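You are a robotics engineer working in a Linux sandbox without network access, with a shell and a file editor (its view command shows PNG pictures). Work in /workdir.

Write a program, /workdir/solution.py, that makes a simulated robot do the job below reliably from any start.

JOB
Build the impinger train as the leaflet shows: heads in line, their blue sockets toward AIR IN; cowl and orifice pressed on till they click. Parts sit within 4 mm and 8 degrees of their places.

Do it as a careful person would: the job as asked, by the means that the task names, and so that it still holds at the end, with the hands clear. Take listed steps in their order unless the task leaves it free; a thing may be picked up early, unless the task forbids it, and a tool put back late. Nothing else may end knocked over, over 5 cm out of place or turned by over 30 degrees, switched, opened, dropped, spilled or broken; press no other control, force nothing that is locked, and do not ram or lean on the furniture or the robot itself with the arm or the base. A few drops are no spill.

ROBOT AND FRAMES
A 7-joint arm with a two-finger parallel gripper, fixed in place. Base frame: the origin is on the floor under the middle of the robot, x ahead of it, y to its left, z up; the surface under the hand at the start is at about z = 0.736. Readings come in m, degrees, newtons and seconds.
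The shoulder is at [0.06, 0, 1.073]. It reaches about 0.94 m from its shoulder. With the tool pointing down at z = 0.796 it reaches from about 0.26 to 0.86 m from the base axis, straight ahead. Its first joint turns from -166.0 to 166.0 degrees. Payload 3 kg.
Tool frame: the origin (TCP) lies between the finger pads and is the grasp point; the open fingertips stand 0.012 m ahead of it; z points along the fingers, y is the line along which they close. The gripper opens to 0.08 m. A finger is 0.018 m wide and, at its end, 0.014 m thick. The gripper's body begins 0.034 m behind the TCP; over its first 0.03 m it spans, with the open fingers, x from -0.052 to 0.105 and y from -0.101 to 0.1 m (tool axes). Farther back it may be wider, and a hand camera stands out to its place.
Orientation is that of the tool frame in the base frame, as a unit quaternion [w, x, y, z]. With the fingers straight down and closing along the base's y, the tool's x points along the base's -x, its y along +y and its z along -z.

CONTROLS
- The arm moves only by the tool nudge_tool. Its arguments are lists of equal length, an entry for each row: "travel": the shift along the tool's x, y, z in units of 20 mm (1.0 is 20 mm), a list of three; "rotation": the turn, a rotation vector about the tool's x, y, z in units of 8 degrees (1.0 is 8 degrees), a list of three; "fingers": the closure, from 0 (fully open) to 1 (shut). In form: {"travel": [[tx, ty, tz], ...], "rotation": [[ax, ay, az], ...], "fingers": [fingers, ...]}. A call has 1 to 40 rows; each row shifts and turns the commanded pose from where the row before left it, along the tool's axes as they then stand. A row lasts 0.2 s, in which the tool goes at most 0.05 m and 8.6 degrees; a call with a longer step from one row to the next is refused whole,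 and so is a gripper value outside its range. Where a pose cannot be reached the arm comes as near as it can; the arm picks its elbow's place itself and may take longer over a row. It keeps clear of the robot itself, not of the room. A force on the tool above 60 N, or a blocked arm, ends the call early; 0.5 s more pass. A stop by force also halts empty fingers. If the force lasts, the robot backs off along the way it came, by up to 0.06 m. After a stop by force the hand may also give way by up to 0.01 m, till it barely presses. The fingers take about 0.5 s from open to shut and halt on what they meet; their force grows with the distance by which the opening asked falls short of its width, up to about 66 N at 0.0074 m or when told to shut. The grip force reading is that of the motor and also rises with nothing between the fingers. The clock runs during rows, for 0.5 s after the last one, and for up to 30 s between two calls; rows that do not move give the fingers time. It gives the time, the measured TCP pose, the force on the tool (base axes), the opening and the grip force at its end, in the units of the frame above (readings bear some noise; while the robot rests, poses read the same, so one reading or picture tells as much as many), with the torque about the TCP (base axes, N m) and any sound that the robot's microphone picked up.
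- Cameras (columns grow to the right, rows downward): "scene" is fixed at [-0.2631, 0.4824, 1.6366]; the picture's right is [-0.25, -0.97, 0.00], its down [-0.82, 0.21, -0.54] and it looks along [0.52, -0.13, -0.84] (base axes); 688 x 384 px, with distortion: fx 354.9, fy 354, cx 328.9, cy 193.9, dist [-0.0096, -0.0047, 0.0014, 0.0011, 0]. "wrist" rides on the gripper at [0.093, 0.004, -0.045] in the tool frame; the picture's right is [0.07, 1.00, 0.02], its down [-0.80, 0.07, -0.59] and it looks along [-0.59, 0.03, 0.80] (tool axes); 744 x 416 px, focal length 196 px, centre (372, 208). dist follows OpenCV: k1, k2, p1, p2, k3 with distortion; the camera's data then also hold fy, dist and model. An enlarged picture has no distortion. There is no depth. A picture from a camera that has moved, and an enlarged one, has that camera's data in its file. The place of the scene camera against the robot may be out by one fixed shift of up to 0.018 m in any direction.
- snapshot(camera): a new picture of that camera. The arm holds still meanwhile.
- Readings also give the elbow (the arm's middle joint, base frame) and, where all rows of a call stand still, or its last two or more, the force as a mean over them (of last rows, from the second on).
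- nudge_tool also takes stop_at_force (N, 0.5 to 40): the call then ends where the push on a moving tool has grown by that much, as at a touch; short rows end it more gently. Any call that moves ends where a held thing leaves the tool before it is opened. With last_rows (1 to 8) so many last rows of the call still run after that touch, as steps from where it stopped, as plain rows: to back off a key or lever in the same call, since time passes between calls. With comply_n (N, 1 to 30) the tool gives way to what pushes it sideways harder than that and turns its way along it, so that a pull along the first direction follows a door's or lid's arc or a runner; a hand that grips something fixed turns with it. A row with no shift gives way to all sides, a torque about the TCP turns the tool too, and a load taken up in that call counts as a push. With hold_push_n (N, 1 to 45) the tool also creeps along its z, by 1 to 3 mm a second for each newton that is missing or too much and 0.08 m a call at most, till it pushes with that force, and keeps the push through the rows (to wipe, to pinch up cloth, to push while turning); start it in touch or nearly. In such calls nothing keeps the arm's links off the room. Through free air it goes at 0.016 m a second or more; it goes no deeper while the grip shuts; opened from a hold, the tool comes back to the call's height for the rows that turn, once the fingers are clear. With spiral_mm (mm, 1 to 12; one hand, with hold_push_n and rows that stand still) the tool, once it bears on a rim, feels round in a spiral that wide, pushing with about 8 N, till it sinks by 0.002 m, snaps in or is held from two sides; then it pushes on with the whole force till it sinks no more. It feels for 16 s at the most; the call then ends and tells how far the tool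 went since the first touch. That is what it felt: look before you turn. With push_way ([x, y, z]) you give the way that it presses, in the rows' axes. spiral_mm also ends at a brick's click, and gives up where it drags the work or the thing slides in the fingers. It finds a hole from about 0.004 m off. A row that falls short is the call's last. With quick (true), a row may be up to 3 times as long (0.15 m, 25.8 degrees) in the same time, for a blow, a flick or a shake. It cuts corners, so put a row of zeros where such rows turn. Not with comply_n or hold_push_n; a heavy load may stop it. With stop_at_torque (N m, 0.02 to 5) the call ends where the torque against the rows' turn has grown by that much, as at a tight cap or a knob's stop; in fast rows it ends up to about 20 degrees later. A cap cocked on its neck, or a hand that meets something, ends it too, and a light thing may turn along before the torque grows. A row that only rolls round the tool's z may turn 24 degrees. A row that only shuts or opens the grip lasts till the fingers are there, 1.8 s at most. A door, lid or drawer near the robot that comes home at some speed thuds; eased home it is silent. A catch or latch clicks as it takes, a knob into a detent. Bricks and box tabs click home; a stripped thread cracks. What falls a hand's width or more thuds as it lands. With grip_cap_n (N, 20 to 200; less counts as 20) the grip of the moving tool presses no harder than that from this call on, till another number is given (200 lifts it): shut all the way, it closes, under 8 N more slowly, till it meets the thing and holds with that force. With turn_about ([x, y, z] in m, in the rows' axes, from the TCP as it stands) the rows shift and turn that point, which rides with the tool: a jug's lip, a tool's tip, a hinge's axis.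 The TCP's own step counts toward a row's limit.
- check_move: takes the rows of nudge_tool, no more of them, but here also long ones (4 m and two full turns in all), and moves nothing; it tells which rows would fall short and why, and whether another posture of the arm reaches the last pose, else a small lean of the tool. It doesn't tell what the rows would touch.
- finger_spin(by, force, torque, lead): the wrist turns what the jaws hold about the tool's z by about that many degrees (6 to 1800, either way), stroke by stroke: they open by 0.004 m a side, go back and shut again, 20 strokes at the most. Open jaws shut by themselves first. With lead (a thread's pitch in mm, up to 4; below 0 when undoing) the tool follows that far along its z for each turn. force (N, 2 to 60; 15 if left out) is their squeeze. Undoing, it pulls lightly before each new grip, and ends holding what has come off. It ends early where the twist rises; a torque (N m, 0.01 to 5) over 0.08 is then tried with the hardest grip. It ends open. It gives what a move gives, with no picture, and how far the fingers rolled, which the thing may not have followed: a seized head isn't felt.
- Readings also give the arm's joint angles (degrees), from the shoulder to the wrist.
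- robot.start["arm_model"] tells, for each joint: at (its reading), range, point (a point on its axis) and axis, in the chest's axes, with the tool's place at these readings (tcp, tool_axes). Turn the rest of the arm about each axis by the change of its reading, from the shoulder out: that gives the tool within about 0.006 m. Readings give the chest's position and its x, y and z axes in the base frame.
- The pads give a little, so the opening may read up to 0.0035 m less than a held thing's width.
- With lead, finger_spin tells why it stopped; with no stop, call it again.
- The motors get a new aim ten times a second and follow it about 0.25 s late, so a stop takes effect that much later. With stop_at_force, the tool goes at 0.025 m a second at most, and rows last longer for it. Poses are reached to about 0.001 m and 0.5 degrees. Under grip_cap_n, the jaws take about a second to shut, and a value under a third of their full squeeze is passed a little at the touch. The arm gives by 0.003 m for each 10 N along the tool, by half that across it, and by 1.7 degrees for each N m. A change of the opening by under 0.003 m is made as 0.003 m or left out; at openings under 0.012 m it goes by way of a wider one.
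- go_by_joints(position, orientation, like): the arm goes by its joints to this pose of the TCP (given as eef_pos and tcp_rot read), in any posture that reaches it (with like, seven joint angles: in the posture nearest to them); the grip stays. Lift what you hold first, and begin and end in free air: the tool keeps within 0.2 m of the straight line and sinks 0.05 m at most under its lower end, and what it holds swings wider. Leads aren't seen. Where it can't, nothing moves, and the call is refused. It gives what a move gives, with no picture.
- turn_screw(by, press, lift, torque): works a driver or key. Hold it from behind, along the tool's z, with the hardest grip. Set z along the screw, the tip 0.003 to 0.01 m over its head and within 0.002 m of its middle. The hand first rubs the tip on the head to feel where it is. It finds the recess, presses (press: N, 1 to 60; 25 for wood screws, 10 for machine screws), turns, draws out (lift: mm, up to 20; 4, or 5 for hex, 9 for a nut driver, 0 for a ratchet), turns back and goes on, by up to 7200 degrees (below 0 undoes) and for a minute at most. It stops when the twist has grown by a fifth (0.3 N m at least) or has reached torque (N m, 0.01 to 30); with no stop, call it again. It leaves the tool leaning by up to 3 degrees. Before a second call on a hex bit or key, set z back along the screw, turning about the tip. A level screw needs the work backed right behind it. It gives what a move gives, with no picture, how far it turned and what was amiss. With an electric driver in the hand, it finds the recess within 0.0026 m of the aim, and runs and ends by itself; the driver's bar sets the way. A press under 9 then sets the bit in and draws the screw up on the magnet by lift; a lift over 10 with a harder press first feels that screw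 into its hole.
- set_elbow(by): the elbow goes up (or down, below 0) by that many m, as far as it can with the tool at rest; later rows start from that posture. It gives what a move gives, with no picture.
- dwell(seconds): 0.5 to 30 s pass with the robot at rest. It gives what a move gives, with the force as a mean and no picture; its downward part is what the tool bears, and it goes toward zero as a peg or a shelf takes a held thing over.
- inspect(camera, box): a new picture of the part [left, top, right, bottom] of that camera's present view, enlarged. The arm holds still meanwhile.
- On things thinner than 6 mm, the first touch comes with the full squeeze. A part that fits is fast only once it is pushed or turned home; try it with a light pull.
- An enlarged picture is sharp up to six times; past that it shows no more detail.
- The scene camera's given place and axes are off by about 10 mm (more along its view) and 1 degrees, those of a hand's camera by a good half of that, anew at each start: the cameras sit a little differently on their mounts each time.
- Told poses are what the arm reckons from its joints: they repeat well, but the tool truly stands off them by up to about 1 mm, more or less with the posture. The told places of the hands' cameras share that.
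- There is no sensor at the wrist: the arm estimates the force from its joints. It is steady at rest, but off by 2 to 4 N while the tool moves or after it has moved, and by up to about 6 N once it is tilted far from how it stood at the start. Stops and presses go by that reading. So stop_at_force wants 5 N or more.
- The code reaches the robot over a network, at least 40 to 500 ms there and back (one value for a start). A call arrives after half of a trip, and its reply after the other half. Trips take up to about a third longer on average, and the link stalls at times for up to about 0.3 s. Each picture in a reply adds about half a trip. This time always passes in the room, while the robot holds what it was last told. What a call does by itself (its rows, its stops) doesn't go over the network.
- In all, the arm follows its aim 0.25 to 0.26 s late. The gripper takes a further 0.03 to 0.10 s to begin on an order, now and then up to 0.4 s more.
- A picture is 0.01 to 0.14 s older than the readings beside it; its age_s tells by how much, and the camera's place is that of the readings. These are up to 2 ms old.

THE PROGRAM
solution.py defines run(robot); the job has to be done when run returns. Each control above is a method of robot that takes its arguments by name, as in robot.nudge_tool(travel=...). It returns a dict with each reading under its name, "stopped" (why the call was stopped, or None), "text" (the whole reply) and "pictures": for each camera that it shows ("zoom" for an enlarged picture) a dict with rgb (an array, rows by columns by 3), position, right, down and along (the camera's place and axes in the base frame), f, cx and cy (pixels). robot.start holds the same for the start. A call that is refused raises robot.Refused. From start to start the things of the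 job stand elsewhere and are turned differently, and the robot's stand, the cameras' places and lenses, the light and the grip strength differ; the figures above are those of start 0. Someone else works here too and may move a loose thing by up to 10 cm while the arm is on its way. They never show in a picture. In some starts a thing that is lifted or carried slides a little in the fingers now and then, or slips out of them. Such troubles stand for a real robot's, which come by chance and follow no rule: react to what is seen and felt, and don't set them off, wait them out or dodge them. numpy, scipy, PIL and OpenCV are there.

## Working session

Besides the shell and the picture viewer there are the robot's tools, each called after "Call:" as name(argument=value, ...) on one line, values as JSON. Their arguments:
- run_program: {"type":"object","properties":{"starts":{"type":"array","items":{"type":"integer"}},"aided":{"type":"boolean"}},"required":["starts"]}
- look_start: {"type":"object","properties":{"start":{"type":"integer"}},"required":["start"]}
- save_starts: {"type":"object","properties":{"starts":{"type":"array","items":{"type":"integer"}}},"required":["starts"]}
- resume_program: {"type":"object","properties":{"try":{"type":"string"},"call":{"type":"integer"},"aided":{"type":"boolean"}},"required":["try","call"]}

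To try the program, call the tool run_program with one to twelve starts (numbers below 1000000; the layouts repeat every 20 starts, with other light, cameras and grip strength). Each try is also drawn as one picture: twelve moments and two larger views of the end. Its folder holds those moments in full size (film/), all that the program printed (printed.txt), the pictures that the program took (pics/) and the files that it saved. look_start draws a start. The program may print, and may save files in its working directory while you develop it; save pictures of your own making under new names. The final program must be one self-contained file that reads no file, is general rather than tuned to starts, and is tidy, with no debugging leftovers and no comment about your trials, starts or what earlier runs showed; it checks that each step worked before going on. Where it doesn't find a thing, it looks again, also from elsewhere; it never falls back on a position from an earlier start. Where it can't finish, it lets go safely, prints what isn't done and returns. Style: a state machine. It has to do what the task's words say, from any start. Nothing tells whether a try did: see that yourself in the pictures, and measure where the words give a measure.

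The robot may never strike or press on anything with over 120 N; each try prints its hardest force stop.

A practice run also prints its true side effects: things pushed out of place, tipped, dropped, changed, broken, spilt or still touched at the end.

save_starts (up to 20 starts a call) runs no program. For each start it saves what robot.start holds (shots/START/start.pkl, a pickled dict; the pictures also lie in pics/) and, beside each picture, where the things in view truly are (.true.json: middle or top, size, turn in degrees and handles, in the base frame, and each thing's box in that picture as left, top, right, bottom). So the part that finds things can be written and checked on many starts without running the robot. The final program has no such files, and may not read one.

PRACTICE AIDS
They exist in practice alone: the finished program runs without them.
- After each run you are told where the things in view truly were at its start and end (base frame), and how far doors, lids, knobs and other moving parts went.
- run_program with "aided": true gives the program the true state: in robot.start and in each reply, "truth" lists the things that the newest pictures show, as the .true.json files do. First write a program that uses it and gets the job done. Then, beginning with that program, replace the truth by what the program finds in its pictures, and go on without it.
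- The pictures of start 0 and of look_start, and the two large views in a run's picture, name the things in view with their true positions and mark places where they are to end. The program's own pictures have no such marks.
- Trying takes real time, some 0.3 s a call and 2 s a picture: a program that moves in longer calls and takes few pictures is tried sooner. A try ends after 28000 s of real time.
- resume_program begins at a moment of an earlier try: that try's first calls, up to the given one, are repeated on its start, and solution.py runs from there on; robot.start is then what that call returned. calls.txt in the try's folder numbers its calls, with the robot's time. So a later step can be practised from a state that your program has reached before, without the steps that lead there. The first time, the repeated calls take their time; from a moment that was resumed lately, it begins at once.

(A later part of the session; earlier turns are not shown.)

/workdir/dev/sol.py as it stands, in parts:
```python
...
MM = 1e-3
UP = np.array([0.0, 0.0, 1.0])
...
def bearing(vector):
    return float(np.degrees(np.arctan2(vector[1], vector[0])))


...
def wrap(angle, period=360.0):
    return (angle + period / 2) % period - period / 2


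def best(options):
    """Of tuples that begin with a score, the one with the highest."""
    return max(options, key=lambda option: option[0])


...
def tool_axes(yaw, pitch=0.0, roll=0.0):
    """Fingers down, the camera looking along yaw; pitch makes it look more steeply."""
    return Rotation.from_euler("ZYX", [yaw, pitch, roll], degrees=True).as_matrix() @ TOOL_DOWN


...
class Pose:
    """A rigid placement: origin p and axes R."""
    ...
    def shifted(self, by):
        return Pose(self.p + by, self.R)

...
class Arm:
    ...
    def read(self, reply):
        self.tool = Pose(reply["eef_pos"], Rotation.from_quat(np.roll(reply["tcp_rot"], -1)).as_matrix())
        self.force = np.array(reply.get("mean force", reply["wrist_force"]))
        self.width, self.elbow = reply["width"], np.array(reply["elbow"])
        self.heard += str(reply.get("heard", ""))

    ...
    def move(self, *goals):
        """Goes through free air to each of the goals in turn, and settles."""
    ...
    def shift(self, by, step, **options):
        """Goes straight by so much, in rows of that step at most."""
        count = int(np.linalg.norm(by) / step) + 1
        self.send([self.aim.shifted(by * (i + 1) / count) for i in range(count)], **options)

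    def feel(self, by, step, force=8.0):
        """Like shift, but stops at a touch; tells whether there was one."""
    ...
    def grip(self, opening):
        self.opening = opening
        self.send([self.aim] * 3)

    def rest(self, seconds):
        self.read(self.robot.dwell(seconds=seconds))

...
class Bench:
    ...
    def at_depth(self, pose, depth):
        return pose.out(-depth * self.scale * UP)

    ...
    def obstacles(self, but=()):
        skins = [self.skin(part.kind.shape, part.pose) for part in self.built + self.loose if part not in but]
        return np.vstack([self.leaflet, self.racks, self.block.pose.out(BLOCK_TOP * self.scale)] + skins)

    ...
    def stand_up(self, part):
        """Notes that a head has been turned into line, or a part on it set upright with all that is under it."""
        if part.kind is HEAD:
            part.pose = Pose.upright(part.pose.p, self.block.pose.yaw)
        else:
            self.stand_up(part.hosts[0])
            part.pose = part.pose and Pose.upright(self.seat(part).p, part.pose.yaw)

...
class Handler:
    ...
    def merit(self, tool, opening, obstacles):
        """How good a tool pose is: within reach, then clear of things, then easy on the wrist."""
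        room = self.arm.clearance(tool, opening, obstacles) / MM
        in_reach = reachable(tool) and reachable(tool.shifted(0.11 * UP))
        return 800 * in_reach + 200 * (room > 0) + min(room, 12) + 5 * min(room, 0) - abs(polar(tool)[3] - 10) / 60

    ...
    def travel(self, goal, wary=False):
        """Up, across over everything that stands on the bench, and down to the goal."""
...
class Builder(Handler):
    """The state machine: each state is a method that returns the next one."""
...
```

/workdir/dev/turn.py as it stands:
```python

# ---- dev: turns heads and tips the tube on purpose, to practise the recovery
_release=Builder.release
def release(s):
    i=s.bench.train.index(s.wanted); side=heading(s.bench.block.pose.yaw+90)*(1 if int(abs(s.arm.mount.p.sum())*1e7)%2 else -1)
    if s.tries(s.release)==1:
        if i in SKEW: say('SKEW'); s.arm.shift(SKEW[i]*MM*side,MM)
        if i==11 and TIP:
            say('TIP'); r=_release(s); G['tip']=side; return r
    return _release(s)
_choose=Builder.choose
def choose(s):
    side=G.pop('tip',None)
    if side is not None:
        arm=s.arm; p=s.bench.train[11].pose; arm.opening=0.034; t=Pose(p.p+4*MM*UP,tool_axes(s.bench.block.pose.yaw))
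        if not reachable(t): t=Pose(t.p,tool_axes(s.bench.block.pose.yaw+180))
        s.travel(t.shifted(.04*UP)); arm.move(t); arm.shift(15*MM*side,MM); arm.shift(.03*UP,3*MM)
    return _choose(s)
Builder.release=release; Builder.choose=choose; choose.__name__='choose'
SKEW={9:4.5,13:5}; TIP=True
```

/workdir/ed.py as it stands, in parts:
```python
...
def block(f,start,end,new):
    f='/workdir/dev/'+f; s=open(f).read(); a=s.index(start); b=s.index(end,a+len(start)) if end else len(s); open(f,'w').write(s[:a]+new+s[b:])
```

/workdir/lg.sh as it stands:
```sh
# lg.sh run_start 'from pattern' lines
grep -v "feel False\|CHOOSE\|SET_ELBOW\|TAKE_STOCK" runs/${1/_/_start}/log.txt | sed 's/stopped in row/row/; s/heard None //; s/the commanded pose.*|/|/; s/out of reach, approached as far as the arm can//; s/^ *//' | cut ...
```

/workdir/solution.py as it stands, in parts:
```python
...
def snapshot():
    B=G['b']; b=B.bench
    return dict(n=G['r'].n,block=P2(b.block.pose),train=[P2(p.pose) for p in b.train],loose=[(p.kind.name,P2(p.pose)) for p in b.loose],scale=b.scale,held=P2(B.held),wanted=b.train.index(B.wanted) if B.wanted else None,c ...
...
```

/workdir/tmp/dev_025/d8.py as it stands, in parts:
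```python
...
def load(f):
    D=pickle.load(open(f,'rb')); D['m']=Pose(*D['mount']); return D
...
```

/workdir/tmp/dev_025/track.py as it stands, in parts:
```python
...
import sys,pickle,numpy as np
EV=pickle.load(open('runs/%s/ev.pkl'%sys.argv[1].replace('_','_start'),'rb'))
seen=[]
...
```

Call:
run_program(starts=[73,69,76,80], aided=true)

```text
start 73: the program ran to its end; ended at 910 s after 533 calls; force stops 0; side effects: none; picture: runs/030_start73/film.png
truly, at the start (base frame, m): impinger bottle middle [0.353, 0.333, 0.782], turned -62.0 degrees; impinger head middle [0.568, 0.499, 0.806], turned 137.0 degrees; impinger bottle middle [0.442, 0.4, 0.782], turned -122.0 degrees; impinger head middle [0.554, 0.44, 0.806], turned -93.0 degrees; impinger bottle middle [0.419, 0.319, 0.782], turned -78.0 degrees; impinger head middle [0.54, 0.381, 0.806], turned -50.0 degrees; impinger bottle middle [0.362, 0.195, 0.782], turned -46.0 degrees; impinger head middle [0.526, 0.322, 0.806], turned 144.0 degrees; amber link tube middle [0.53, -0.231, 0.762], turned 123.0 degrees; amber link tube middle [0.574, -0.299, 0.762], turned 123.0 degrees; amber link tube middle [0.618, -0.367, 0.762], turned 123.0 degrees; inlet filter cassette middle [0.587, -0.185, 0.763], turned -81.0 degrees; drying tube middle [0.652, -0.285, 0.777], turned -115.0 degrees; inlet cowl middle [0.607, -0.248, 0.767], turned 12.0 degrees; brass orifice middle [0.684, -0.334, 0.761], turned 135.0 degrees; fittings holder middle [0.605, -0.279, 0.743], turned -57.0 degrees
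truly, at the end (base frame, m): impinger bottle middle [0.551, 0.082, 0.789], turned -83.0 degrees; impinger head middle [0.54, 0.15, 0.814], turned -81.0 degrees; impinger bottle middle [0.54, 0.15, 0.789], turned -83.0 degrees; impinger head middle [0.551, 0.082, 0.814], turned -79.0 degrees; impinger bottle middle [0.563, 0.015, 0.789], turned -85.0 degrees; impinger head middle [0.562, 0.015, 0.814], turned -83.0 degrees; impinger bottle middle [0.575, -0.053, 0.789], turned -82.0 degrees; impinger head middle [0.576, -0.053, 0.814], turned -79.0 degrees; amber link tube middle [0.545, 0.116, 0.885], turned -81.0 degrees; amber link tube middle [0.557, 0.048, 0.885], turned -81.0 degrees; amber link tube middle [0.568, -0.019, 0.885], turned 103.0 degrees; inlet filter cassette middle [0.537, 0.163, 0.885], turned 18.0 degrees; drying tube middle [0.578, -0.066, 0.899], turned -90.0 degrees; inlet cowl middle [0.537, 0.163, 0.918], turned 66.0 degrees; brass orifice middle [0.578, -0.066, 0.946], turned 164.0 degrees; cooling block middle [0.557, 0.048, 0.755], turned -80.0 degrees
The impinger train is built.
again: [('verify', 9, 2), ('verify', 13, 2)]

start 69: the program ran to its end; ended at 1161 s after 626 calls; force stops 0; side effects: none; picture: runs/030_start69/film.png
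truly, at the start (base frame, m): impinger bottle middle [0.026, 0.66, 0.789], turned -84.0 degrees; impinger head middle [0.153, 0.796, 0.814], turned -36.0 degrees; impinger bottle middle [0.091, 0.492, 0.789], turned -26.0 degrees; impinger head middle [0.183, 0.739, 0.814], turned 133.0 degrees; impinger bottle middle [0.16, 0.459, 0.789], turned -55.0 degrees; impinger head middle [0.213, 0.681, 0.814], turned -176.0 degrees; impinger bottle middle [0.161, 0.575, 0.789], turned -18.0 degrees; impinger head middle [0.244, 0.624, 0.814], turned -71.0 degrees; amber link tube middle [0.419, 0.147, 0.767], turned 158.0 degrees; amber link tube middle [0.499, 0.115, 0.767], turned 158.0 degrees; amber link tube middle [0.579, 0.082, 0.767], turned -23.0 degrees; inlet filter cassette middle [0.44, 0.222, 0.767], turned -21.0 degrees; drying tube middle [0.558, 0.175, 0.783], turned -5.0 degrees; inlet cowl middle [0.493, 0.213, 0.772], turned -158.0 degrees; brass orifice middle [0.616, 0.151, 0.765], turned -136.0 degrees; fittings holder middle [0.514, 0.151, 0.746], turned -22.0 degrees
truly, at the end (base frame, m): impinger bottle middle [0.274, 0.373, 0.796], turned -117.0 degrees; impinger head middle [0.275, 0.373, 0.822], turned 12.0 degrees; impinger bottle middle [0.345, 0.39, 0.796], turned -58.0 degrees; impinger head middle [0.345, 0.389, 0.822], turned 16.0 degrees; impinger bottle middle [0.489, 0.42, 0.796], turned -88.0 degrees; impinger head middle [0.418, 0.405, 0.822], turned 9.0 degrees; impinger bottle middle [0.417, 0.405, 0.796], turned -20.0 degrees; impinger head middle [0.49, 0.42, 0.822], turned 13.0 degrees; amber link tube middle [0.31, 0.38, 0.898], turned -167.0 degrees; amber link tube middle [0.381, 0.398, 0.898], turned -167.0 degrees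; amber link tube middle [0.454, 0.412, 0.898], turned -168.0 degrees; inlet filter cassette middle [0.261, 0.37, 0.898], turned 51.0 degrees; drying tube middle [0.503, 0.423, 0.913], turned 24.0 degrees; inlet cowl middle [0.261, 0.37, 0.933], turned 155.0 degrees; brass orifice middle [0.503, 0.423, 0.964], turned 117.0 degrees; cooling block middle [0.381, 0.397, 0.759], turned 12.0 degrees
The impinger train is built.
again: [('approach', 5, 3), ('survey', 5, 2), ('take_stock', 5, 2), ('choose', 5, 3), ('approach', 7, 2), ('pick', 7, 2), ('lift', 7, 2), ('carry', 7, 2), ('align', 7, 2), ('insert', 7, 2), ('press', 7, 2), ('release', 7, 2), ('verify', 7, 2), ('choose', 7, 2), ('verify', 13, 2)]

start 76: the program ran to its end; ended at 1113 s after 633 calls; force stops 0; side effects: none; picture: runs/030_start76/film.png
truly, at the start (base frame, m): impinger bottle middle [0.478, 0.547, 0.784], turned -87.0 degrees; impinger head middle [0.6, 0.551, 0.807], turned 95.0 degrees; impinger bottle middle [0.319, 0.392, 0.784], turned -72.0 degrees; impinger head middle [0.607, 0.494, 0.807], turned -59.0 degrees; impinger bottle middle [0.436, 0.408, 0.784], turned -65.0 degrees; impinger head middle [0.614, 0.437, 0.807], turned -99.0 degrees; impinger bottle middle [0.431, 0.246, 0.784], turned -58.0 degrees; impinger head middle [0.621, 0.38, 0.807], turned -167.0 degrees; amber link tube middle [0.453, -0.149, 0.765], turned 82.0 degrees; amber link tube middle [0.443, -0.226, 0.765], turned 82.0 degrees; amber link tube middle [0.433, -0.302, 0.765], turned 82.0 degrees; inlet filter cassette middle [0.523, -0.151, 0.765], turned -14.0 degrees; drying tube middle [0.508, -0.263, 0.778], turned -85.0 degrees; inlet cowl middle [0.495, -0.199, 0.769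], turned -127.0 degrees; brass orifice middle [0.501, -0.319, 0.763], turned -13.0 degrees; fittings holder middle [0.477, -0.23, 0.746], turned -98.0 degrees
truly, at the end (base frame, m): impinger bottle middle [0.608, 0.197, 0.79], turned -141.0 degrees; impinger head middle [0.608, 0.197, 0.814], turned -100.0 degrees; impinger bottle middle [0.596, 0.133, 0.79], turned -113.0 degrees; impinger head middle [0.596, 0.133, 0.814], turned -104.0 degrees; impinger bottle middle [0.584, 0.068, 0.79], turned -104.0 degrees; impinger head middle [0.584, 0.068, 0.814], turned -98.0 degrees; impinger bottle middle [0.573, 0.004, 0.79], turned -85.0 degrees; impinger head middle [0.573, 0.004, 0.814], turned -101.0 degrees; amber link tube middle [0.602, 0.165, 0.881], turned -100.0 degrees; amber link tube middle [0.589, 0.101, 0.881], turned -100.0 degrees; amber link tube middle [0.579, 0.036, 0.881], turned -100.0 degrees; inlet filter cassette middle [0.61, 0.209, 0.881], turned 36.0 degrees; drying tube middle [0.57, -0.009, 0.895], turned -50.0 degrees; inlet cowl middle [0.61, 0.209, 0.913], turned -76.0 degrees; brass orifice middle [0.569, -0.01, 0.94], turned 20.0 degrees; cooling block middle [0.59, 0.101, 0.758], turned -100.0 degrees
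The impinger train is built.
again: [('approach', 7, 2), ('pick', 7, 2), ('lift', 7, 2), ('carry', 7, 2), ('align', 7, 2), ('insert', 7, 2), ('press', 7, 2), ('release', 7, 2), ('verify', 7, 2), ('choose', 7, 2), ('carry', 10, 3), ('align', 10, 3), ('insert', 10, 3), ('withdraw', 10, 2), ('verify', 14, 4), ('straighten', 14, 3)]

start 80: the program ran to its end; ended at 929 s after 493 calls; force stops 0; side effects: none; picture: runs/030_start80/film.png
truly, at the start (base frame, m): impinger bottle middle [0.035, 0.638, 0.785], turned -21.0 degrees; impinger head middle [0.163, 0.722, 0.81], turned -55.0 degrees; impinger bottle middle [0.108, 0.609, 0.785], turned -69.0 degrees; impinger head middle [0.208, 0.68, 0.81], turned -141.0 degrees; impinger bottle middle [0.157, 0.495, 0.785], turned -7.0 degrees; impinger head middle [0.253, 0.638, 0.81], turned -100.0 degrees; impinger bottle middle [0.19, 0.391, 0.785], turned -22.0 degrees; impinger head middle [0.298, 0.596, 0.81], turned -44.0 degrees; amber link tube middle [0.461, 0.135, 0.765], turned 111.0 degrees; amber link tube middle [0.491, 0.059, 0.765], turned 111.0 degrees; amber link tube middle [0.521, -0.018, 0.765], turned 111.0 degrees; inlet filter cassette middle [0.527, 0.169, 0.765], turned 2.0 degrees; drying tube middle [0.571, 0.057, 0.78], turned 112.0 degrees; inlet cowl middle [0.527, 0.1, 0.77], turned 146.0 degrees; brass orifice middle [0.592, 0.001, 0.763], turned -156.0 degrees; cooling block middle [0.325, 0.363, 0.758], turned -95.0 degrees
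truly, at the end (base frame, m): impinger bottle middle [0.335, 0.467, 0.792], turned -55.0 degrees; impinger head middle [0.334, 0.468, 0.817], turned -92.0 degrees; impinger bottle middle [0.329, 0.398, 0.793], turned -90.0 degrees; impinger head middle [0.329, 0.397, 0.817], turned -96.0 degrees; impinger bottle middle [0.322, 0.328, 0.792], turned -42.0 degrees; impinger head middle [0.322, 0.328, 0.817], turned -94.0 degrees; impinger bottle middle [0.316, 0.26, 0.792], turned -42.0 degrees; impinger head middle [0.316, 0.26, 0.817], turned -95.0 degrees; amber link tube middle [0.332, 0.432, 0.889], turned 87.0 degrees; amber link tube middle [0.325, 0.363, 0.889], turned -97.0 degrees; amber link tube middle [0.319, 0.294, 0.889], turned -94.0 degrees; inlet filter cassette middle [0.334, 0.481, 0.889], turned -153.0 degrees; drying tube middle [0.315, 0.246, 0.904], turned 153.0 degrees; inlet cowl middle [0.334, 0.481, 0.923], turned -158.0 degrees; brass orifice middle [0.315, 0.246, 0.952], turned -113.0 degrees; cooling block middle [0.325, 0.363, 0.758], turned -95.0 degrees
The impinger train is built.
again: []
```

```bash
cd /workdir; for r in 030_73 030_69 030_76 030_80; do echo == $r; bash lg.sh $r "SKEW" 600 150 | awk '/SKEW|TIP|STRAIGHTEN|INSPECT|WITHDRAW/{print;next} /resolve/&&!/link/{print;next} /VERIFY link 9|VERIFY orif|VERIFY cowl|CARRY orif/{k=1;next} /t[0-9]+ [A-Z]/{k=0} k&&/refit/{print}' | sed 's/ True / T /; s/\[[0-9., -]*, [0-9.-]*\] err/err/; s/refit //; s/drying //' ; done
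```

```text
== 030_73
SKEW
#293 link T err [-0.9 0.0 1.6] tilt 0.0/0 dyaw -1.2 seat [0.7 -0.3 0.0]
#294 head T err [-0.4 -0.7 2.2] tilt 0.2/0 dyaw -0.6 seat [-0.4 0.7 0.0]
#294 head T err [-1.4 -0.4 2.1] tilt 0.0/0 dyaw -0.1 seat [1.1 1.0 0.0]
#294 t483 STRAIGHTEN link 9 
#305 link T err [-1.7 1.2 1.6] tilt 0.0/0 dyaw 3.9 seat [-1.1 1.2 0.0]
#306 head T err [-0.9 -0.4 2.2] tilt 0.2/0 dyaw -0.5 seat [0.1 1.0 0.0]
#306 head T err [-0.5 -0.5 2.2] tilt 0.0/0 dyaw -0.6 seat [0.0 0.9 0.0]
TIP
SKEW
#426 cowl T err [-1.1 -0.5 3.0] tilt 7.7/8 seat [7.5 -0.6 -0.2]
#432 resolve cowl T 0.9 err [-0.7 -0.9 2.1] tilt 7.8/8 seat [7.9 -1.0 -1.1]
#432 t696 STRAIGHTEN cowl 13 
#443 cowl T err [-0.7 -1.0 2.1] tilt 0.3/0 seat [-0.9 -0.2 0.0]
#455 tube T err [-1.1 1.4 2.1] tilt 8.5/8 seat [10.2 2.9 -0.8]
#470 orifice T err [0.7 -0.5 2.8] tilt 7.5/0 dyaw 5.7 seat [1.0 -0.4 -0.3]
#476 resolve orifice T 0.69 err [-1.1 0.2 2.0] tilt 2.0/0 dyaw -9.5 seat [1.4 -0.4 -1.0]
#476 t768 INSPECT orifice 14 
#484 resolve head T 0.63 err [-2.2 -1.3 2.0] tilt 0.6/0 dyaw -0.9 seat [1.4 0.0 -0.2]
#490 resolve head T 0.67 err [-1.3 -1.8 1.6] tilt 0.3/0 dyaw -0.8 seat [-0.5 -0.3 -0.5]
#496 resolve head T 0.71 err [0.1 -1.9 2.1] tilt 1.8/0 dyaw -0.7 seat [-1.0 -0.1 -0.1]
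#502 resolve head T 0.63 err [-1.2 -1.5 1.8] tilt 0.3/0 dyaw -1.1 seat [0.3 -0.6 -0.4]
#526 resolve cassette T 0.85 err [-1.0 -0.8 1.6] tilt 0.8/0 seat [-0.8 0.5 -0.3]
#532 resolve tube T 0.88 err [-1.7 -0.1 3.1] tilt 0.2/0 seat [-0.2 1.2 0.9]
== 030_69
SKEW
#370 link T err [0.2 -0.6 -0.3] tilt 0.0/0 dyaw -0.2 seat [-0.0 0.6 0.0]
#371 head T err [0.3 -0.1 0.1] tilt 0.1/0 dyaw -0.6 seat [0.1 0.0 -0.0]
#371 head T err [0.1 -1.0 0.2] tilt 0.1/0 dyaw 0.0 seat [0.8 -0.4 -0.0]
TIP
SKEW
#526 cowl T err [0.4 0.1 0.4] tilt 5.8/6 seat [-3.4 5.6 -0.1]
#532 resolve cowl T 0.89 err [-0.1 -0.1 0.7] tilt 6.5/6 seat [-3.9 5.6 0.1]
#532 t943 STRAIGHTEN cowl 13 
#543 cowl T err [-0.4 -0.6 0.5] tilt 0.2/0 seat [0.5 0.9 -0.0]
#555 tube T err [-0.8 -0.2 0.0] tilt 8.9/9 seat [-2.5 11.4 -1.0]
#569 orifice T err [-0.2 -0.9 0.4] tilt 0.4/0 dyaw 0.2 seat [-0.7 -0.5 -0.0]
#569 t1012 INSPECT orifice 14 
#577 resolve head T 0.6 err [0.1 -1.3 0.1] tilt 0.9/0 dyaw -0.9 seat [0.6 -0.3 -0.1]
#583 resolve head T 0.68 err [-0.7 -1.4 0.1] tilt 1.3/0 dyaw -0.2 seat [1.1 0.5 -0.1]
#589 resolve head T 0.64 err [-0.2 -0.4 0.0] tilt 0.5/0 dyaw -0.3 seat [-0.2 0.1 -0.1]
#595 resolve head T 0.69 err [-0.6 -1.5 0.5] tilt 0.5/0 dyaw 0.2 seat [1.0 -0.1 0.3]
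#619 resolve cassette T 0.87 err [-0.4 -0.9 0.4] tilt 0.5/0 seat [0.1 0.2 -0.4]
#625 resolve tube T 0.89 err [-0.3 -0.6 0.6] tilt 0.4/0 seat [-0.6 -0.2 0.1]
== 030_76
SKEW
#320 link T err [-0.6 0.7 -0.6] tilt 0.0/0 dyaw -0.0 seat [-0.8 -0.2 0.0]
#321 head T err [-0.5 0.5 -0.7] tilt 0.0/0 dyaw 0.3 seat [-0.4 -0.4 -0.0]
#321 head T err [-0.5 0.7 -0.7] tilt 0.1/0 dyaw -0.1 seat [0.3 -0.0 0.0]
#342 t597 WITHDRAW link 10 
#356 t614 WITHDRAW link 10 
TIP
SKEW
#464 cowl T err [0.0 0.7 -0.9] tilt 0.1/0 seat [-0.5 0.2 0.0]
#477 tube T err [-0.3 0.3 -0.7] tilt 7.3/7 seat [-8.4 0.3 -0.5]
#519 orifice False err [-1.4 10.7 -0.3] tilt 0.0/7 dyaw 1.9 seat [0.0 0.0 0.0]
#525 resolve orifice T 0.78 err [-0.0 0.8 -0.8] tilt 6.5/7 dyaw 0.3 seat [1.9 -11.8 -0.6]
#525 t860 STRAIGHTEN orifice 14 
#536 orifice T err [-0.7 -0.0 -0.2] tilt 7.4/7 dyaw -7.8 seat [8.8 3.0 -0.1]
#542 resolve orifice T 0.79 err [-0.0 0.2 -0.9] tilt 6.9/7 dyaw 1.9 seat [9.3 3.1 -0.7]
#542 t895 STRAIGHTEN orifice 14 
#553 orifice T err [0.7 -0.2 -0.6] tilt 11.4/7 dyaw 29.9 seat [-4.1 11.1 -0.6]
#559 resolve orifice T 0.77 err [-0.1 0.7 -1.0] tilt 7.3/7 dyaw -1.7 seat [-4.3 10.9 -0.9]
#559 t930 STRAIGHTEN orifice 14 
#570 orifice T err [-0.1 0.1 -0.4] tilt 1.8/2 dyaw 0.0 seat [-3.0 -3.0 -0.2]
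#576 resolve orifice T 0.76 err [-0.1 0.2 -0.5] tilt 1.7/2 dyaw -1.2 seat [-2.9 -3.0 -0.2]
#576 t964 INSPECT orifice 14 
#584 resolve head T 0.63 err [-0.5 0.3 -0.4] tilt 0.1/0 dyaw 0.2 seat [-0.8 0.3 0.3]
#590 resolve head T 0.72 err [-0.4 0.3 -1.0] tilt 0.3/0 dyaw 0.1 seat [-0.4 -0.5 -0.3]
#596 resolve head T 0.68 err [-0.7 -0.2 -0.9] tilt 0.2/0 dyaw 0.0 seat [-0.6 0.2 -0.1]
#602 resolve head T 0.66 err [-1.1 0.3 -0.6] tilt 0.5/0 dyaw 0.1 seat [0.0 -0.2 0.2]
#626 resolve cassette T 0.87 err [-0.2 0.4 -0.1] tilt 0.7/0 seat [0.6 0.1 -0.3]
#632 resolve tube T 0.9 err [-0.3 0.4 -1.0] tilt 1.6/2 seat [-1.2 -1.6 -0.8]
== 030_80
SKEW
#287 link T err [-0.1 -0.1 0.8] tilt 0.0/0 dyaw -0.1 seat [0.8 -0.1 0.0]
#288 head T err [0.4 -0.5 1.1] tilt 0.1/0 dyaw -0.2 seat [1.2 0.0 -0.0]
#288 head T err [-0.2 -0.8 1.2] tilt 0.0/0 dyaw -0.4 seat [0.6 -0.1 -0.0]
TIP
SKEW
#399 cowl T err [0.6 -0.9 0.8] tilt 0.3/0 seat [-2.0 0.1 -0.0]
#411 tube T err [-1.3 1.7 0.8] tilt 5.3/6 seat [-7.2 -1.0 -0.3]
#435 orifice T err [-0.1 -0.3 1.1] tilt 0.2/0 dyaw 2.7 seat [-0.7 0.6 -0.0]
#435 t780 INSPECT orifice 14 
#443 resolve head T 0.77 err [0.3 -0.8 0.8] tilt 0.3/0 dyaw -0.0 seat [-0.3 0.6 -0.4]
#449 resolve head T 0.78 err [-0.5 -0.4 0.9] tilt 0.3/0 dyaw 0.5 seat [-0.5 -0.7 -0.2]
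#455 resolve head T 0.74 err [0.1 0.1 1.4] tilt 0.1/0 dyaw -0.2 seat [1.1 -0.4 0.3]
#461 resolve head T 0.72 err [0.0 -0.8 1.0] tilt 0.1/0 dyaw -0.0 seat [-0.5 0.3 -0.1]
#486 resolve cassette T 0.85 err [0.8 -0.7 1.1] tilt 0.4/0 seat [0.1 -0.3 -0.3]
#492 resolve tube T 0.88 err [0.1 -0.3 0.4] tilt 0.3/0 seat [-0.1 -0.3 -0.2]
```

```bash
cd /workdir; python3 - <<'E'
import glob,re
for k in ('orifice','cowl','drying','cassette'):
    print(k,[(f[5:8]+f[14:16],n) for f in sorted(glob.glob('runs/0[123]*_start*/log.txt')) if f[5:8]>='020' for n in [open(f).read().count('STRAIGHTEN '+k)] if n])
print(sum('RELEASE orifice' in open(f).read() for f in glob.glob('runs/0[23]*_start*/log.txt')))
E
bash lg.sh 030_76 "INSERT orifice" 26 170 | grep -v refit; tail -3 runs/030_start76/calls.txt runs/030_start69/calls.txt runs/030_start73/calls.txt
```

```text
orifice [('02040', 1), ('02357', 2), ('02457', 1), ('02558', 1), ('02658', 1), ('02869', 2), ('02972', 1), ('02973', 1), ('02976', 1), ('02978', 1), ('02980', 1), ('03076', 3)]
cowl [('02443', 1), ('02457', 1), ('03069', 1), ('03073', 1)]
drying []
cassette [('02029', 1)]
48
#480 t807 INSERT orifice 14 [10  0  0]
#487 STOP row 6: touch | F [-0.1 -1.8 1.9] w 6.7 [571.9 -7.7 957.8] 
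#487 feel True off [-0.3 -0.0 -1.5] F [-0.1 -1.8 1.9]
#487 t818 PRESS orifice 14 
#506 STOP None | heard snap F [0.1 -4.5 31.5] w 6.7 [571.4 -8.9 953.5] 
bear 0:-1.5 0:-1.4 3:-1.2 4:-1.0 8:-1.0 9:-0.9 11:-0.8 13:-0.7 15:-0.6 17:-0.6 16:-0.5 18:-0.4 20:-0.3 22:-0.2 24:-0.0 26:0.6 26:1.8 27:1.6 29:1.9 30:2.8 27:2.8 23:2.7 18
#515 t842 RELEASE orifice 14 
#516 grip 43.7
#517 t846 VERIFY orifice 14 
#525 resolve orifice True 0.78 err [-0.0 0.8 -0.8] tilt 6.5/7 dyaw 0.3 seat [1.9 -11.8 -0.6]
#525 t860 STRAIGHTEN orifice 14 
#528 grip 43.7
#529 grip 37.7
#530 grip 31.7
#531 grip 24.6
#532 grip 18.6
#533 grip 54.7
#534 t881 VERIFY orifice 14 
#542 resolve orifice True 0.79 err [-0.0 0.2 -0.9] tilt 6.9/7 dyaw 1.9 seat [9.3 3.1 -0.7]
#542 t895 STRAIGHTEN orifice 14 
#545 grip 42.8
#546 grip 36.8
#547 grip 30.6
#548 grip 24.6tail: option used in invalid context -- 3
```

```bash
cd /workdir && cat > dev/pinchx.py <<'E'

# ---- dev: compares ways of pinching the tube upright, from the end of a finished try
import pickle, base64
def run(robot):
    PP=lambda p: p and Pose(*p)
    S=min(pickle.loads(base64.b64decode(BLOB)),key=lambda e:np.linalg.norm(np.array(e['tool'][0])-robot.start['eef_pos']))
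    robot.start['pictures']=robot.snapshot(camera='wrist')['pictures']
    B=Builder(robot); b=B.bench; arm=B.arm
    b.block.pose=PP(S['block']); b.scale=S['scale']; b.leaflet=np.array(S['leaflet']); arm.correction=PP(S['corr'])
    for p,q in zip(b.train,S['train']): p.pose=PP(q)
    part=B.wanted=b.train[14]; b.stand_up(part); rng=np.random.default_rng(1); s=b.scale
    def truth():
        arm.shift(.06*UP,10*MM); arm.rest(2)
        T={t['name']:t for t in robot.snapshot(camera='wrist')['truth']}
        d=np.array(T['brass orifice']['centre'])-T['drying tube']['centre']; return T['drying tube']['tilt'],bearing(d)
    def tool_for(depth,yaw,step=30):
        obs=b.obstacles(but=[part]); T={k:Pose(b.at_depth(part.pose,depth),tool_axes(yaw+k)) for k in range(0,360,step)}
        return best((B.merit(t,arm.opening,obs)-abs(wrap(k,180)),t) for k,t in T.items())[1]
    def pinch(depth,width,yaw,gaps):
        arm.opening=width*s+.04; t=tool_for(depth,yaw); B.travel(t.shifted(.06*UP)); arm.feel(t.p-arm.tool.p,3*MM)
        for g in gaps: arm.grip(width*s+g*MM)
        arm.grip(arm.opening+.036); arm.shift(.03*UP,5*MM)
    def tip():
        arm.opening=0.03; t=tool_for(0,rng.uniform(0,360)); B.travel(t.shifted(.04*UP)); arm.move(t); arm.shift(17*MM*t.R[:,1],2*MM); arm.shift(.03*UP,5*MM)
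    G=(24,18,12,6,0)
    V={'barb':lambda y:pinch(0,8,y,G),'tube':lambda y:pinch(27,20,y,G),'tube soft':lambda y:pinch(27,20,y,G+(3.5,)),
       'hex':lambda y:pinch(12,14,y,G+(3.5,)),'tube loose':lambda y:pinch(27,20,y,(24,18,12,6,1.5))}
    out={k:[] for k in V}; tilt=0
    for rep in range(7):
        for k,f in V.items():
            for _ in range(3):
                if tilt<4: tip(); tilt,way=truth()
            f(way+90); tilt,way=truth(); out[k].append(tilt)
    for k in out: print(k,*out[k])
E
cat > mkx.sh <<'E'
# mkx.sh script run_start... : dev experiment from the end of finished tries
cd /workdir; f=$1; shift; bash build.sh; cat dev/sol.py $f > solution.py
python3 - "$@" >> solution.py <<'P'
import sys,pickle,base64,numpy as np
def plain(x):
    if isinstance(x,np.ndarray): return x.tolist()
    if isinstance(x,np.generic): return x.item()
    if isinstance(x,(list,tuple)): return [plain(y) for y in x]
    return x
L=[{k:plain(v) for k,v in [e for e in pickle.load(open('runs/%s/ev.pkl'%r.replace('_','_start'),'rb')) if 'corr' in e][-1].items() if k!='racks'} for r in sys.argv[1:]]
print('BLOB=%r'%base64.b64encode(pickle.dumps(L))); print([e['n'] for e in L],file=sys.stderr)
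P
E
bash mkx.sh dev/pinchx.py 030_76 030_69 030_73; grep -n -A6 "^class Pose" dev/p1_geom.py
```

```text
83:class Pose:
84-    """A rigid placement: origin p and axes R."""
85-
86-    def __init__(self, p, R=None):
87-        self.p = np.array(p, float)
88-        self.R = np.eye(3) if R is None else R
89-[632, 625, 532]
```

```bash
cd /workdir && ls && cat mkx.sh && cat dev/pinchx.py && cat build.sh && wc -l dev/p*.py
```

```text
build.sh
dev
ed.py
lg.sh
mkx.sh
mont.py
pics
runs
shots
show.sh
slip.sh
snaps.sh
solution.py
start0
tmp
tr.py
# mkx.sh script run_start... : dev experiment from the end of finished tries
cd /workdir; f=$1; shift; bash build.sh; cat dev/sol.py $f > solution.py
python3 - "$@" >> solution.py <<'P'
import sys,pickle,base64,numpy as np
def plain(x):
    if isinstance(x,np.ndarray): return x.tolist()
    if isinstance(x,np.generic): return x.item()
    if isinstance(x,(list,tuple)): return [plain(y) for y in x]
    return x
L=[{k:plain(v) for k,v in [e for e in pickle.load(open('runs/%s/ev.pkl'%r.replace('_','_start'),'rb')) if 'corr' in e][-1].items() if k!='racks'} for r in sys.argv[1:]]
print('BLOB=%r'%base64.b64encode(pickle.dumps(L))); print([e['n'] for e in L],file=sys.stderr)
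P

# ---- dev: compares ways of pinching the tube upright, from the end of a finished try
import pickle, base64
def run(robot):
    PP=lambda p: p and Pose(*p)
    S=min(pickle.loads(base64.b64decode(BLOB)),key=lambda e:np.linalg.norm(np.array(e['tool'][0])-robot.start['eef_pos']))
    robot.start['pictures']=robot.snapshot(camera='wrist')['pictures']
    B=Builder(robot); b=B.bench; arm=B.arm
    b.block.pose=PP(S['block']); b.scale=S['scale']; b.leaflet=np.array(S['leaflet']); arm.correction=PP(S['corr'])
    for p,q in zip(b.train,S['train']): p.pose=PP(q)
    part=B.wanted=b.train[14]; b.stand_up(part); rng=np.random.default_rng(1); s=b.scale
    def truth():
        arm.shift(.06*UP,10*MM); arm.rest(2)
        T={t['name']:t for t in robot.snapshot(camera='wrist')['truth']}
        d=np.array(T['brass orifice']['centre'])-T['drying tube']['centre']; return T['drying tube']['tilt'],bearing(d)
    def tool_for(depth,yaw,step=30):
        obs=b.obstacles(but=[part]); T={k:Pose(b.at_depth(part.pose,depth),tool_axes(yaw+k)) for k in range(0,360,step)}
        return best((B.merit(t,arm.opening,obs)-abs(wrap(k,180)),t) for k,t in T.items())[1]
    def pinch(depth,width,yaw,gaps):
        arm.opening=width*s+.04; t=tool_for(depth,yaw); B.travel(t.shifted(.06*UP)); arm.feel(t.p-arm.tool.p,3*MM)
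        for g in gaps: arm.grip(width*s+g*MM)
        arm.grip(arm.opening+.036); arm.shift(.03*UP,5*MM)
    def tip():
        arm.opening=0.03; t=tool_for(0,rng.uniform(0,360)); B.travel(t.shifted(.04*UP)); arm.move(t); arm.shift(17*MM*t.R[:,1],2*MM); arm.shift(.03*UP,5*MM)
    G=(24,18,12,6,0)
    V={'barb':lambda y:pinch(0,8,y,G),'tube':lambda y:pinch(27,20,y,G),'tube soft':lambda y:pinch(27,20,y,G+(3.5,)),
       'hex':lambda y:pinch(12,14,y,G+(3.5,)),'tube loose':lambda y:pinch(27,20,y,(24,18,12,6,1.5))}
    out={k:[] for k in V}; tilt=0
    for rep in range(7):
        for k,f in V.items():
            for _ in range(3):
                if tilt<4: tip(); tilt,way=truth()
            f(way+90); tilt,way=truth(); out[k].append(tilt)
    for k in out: print(k,*out[k])
cd /workdir; cat dev/p[0-9]*.py > dev/sol.py
if [ "$1" = spy ]; then cat dev/sol.py dev/spy.py > solution.py; fi
if [ "$1" = final ]; then cp dev/sol.py solution.py; fi
python3 -c "import sys; sys.path.insert(0,'.'); import solution"
  118 dev/p1_geom.py
  122 dev/p2_view.py
  156 dev/p3_shapes.py
  231 dev/p4_fit.py
  203 dev/p5_arm.py
   86 dev/p6_kit.py
  237 dev/p7_bench.py
  681 dev/p8_job.py
   34 dev/pinchx.py
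   17 dev/pull.py
 1885 total
```

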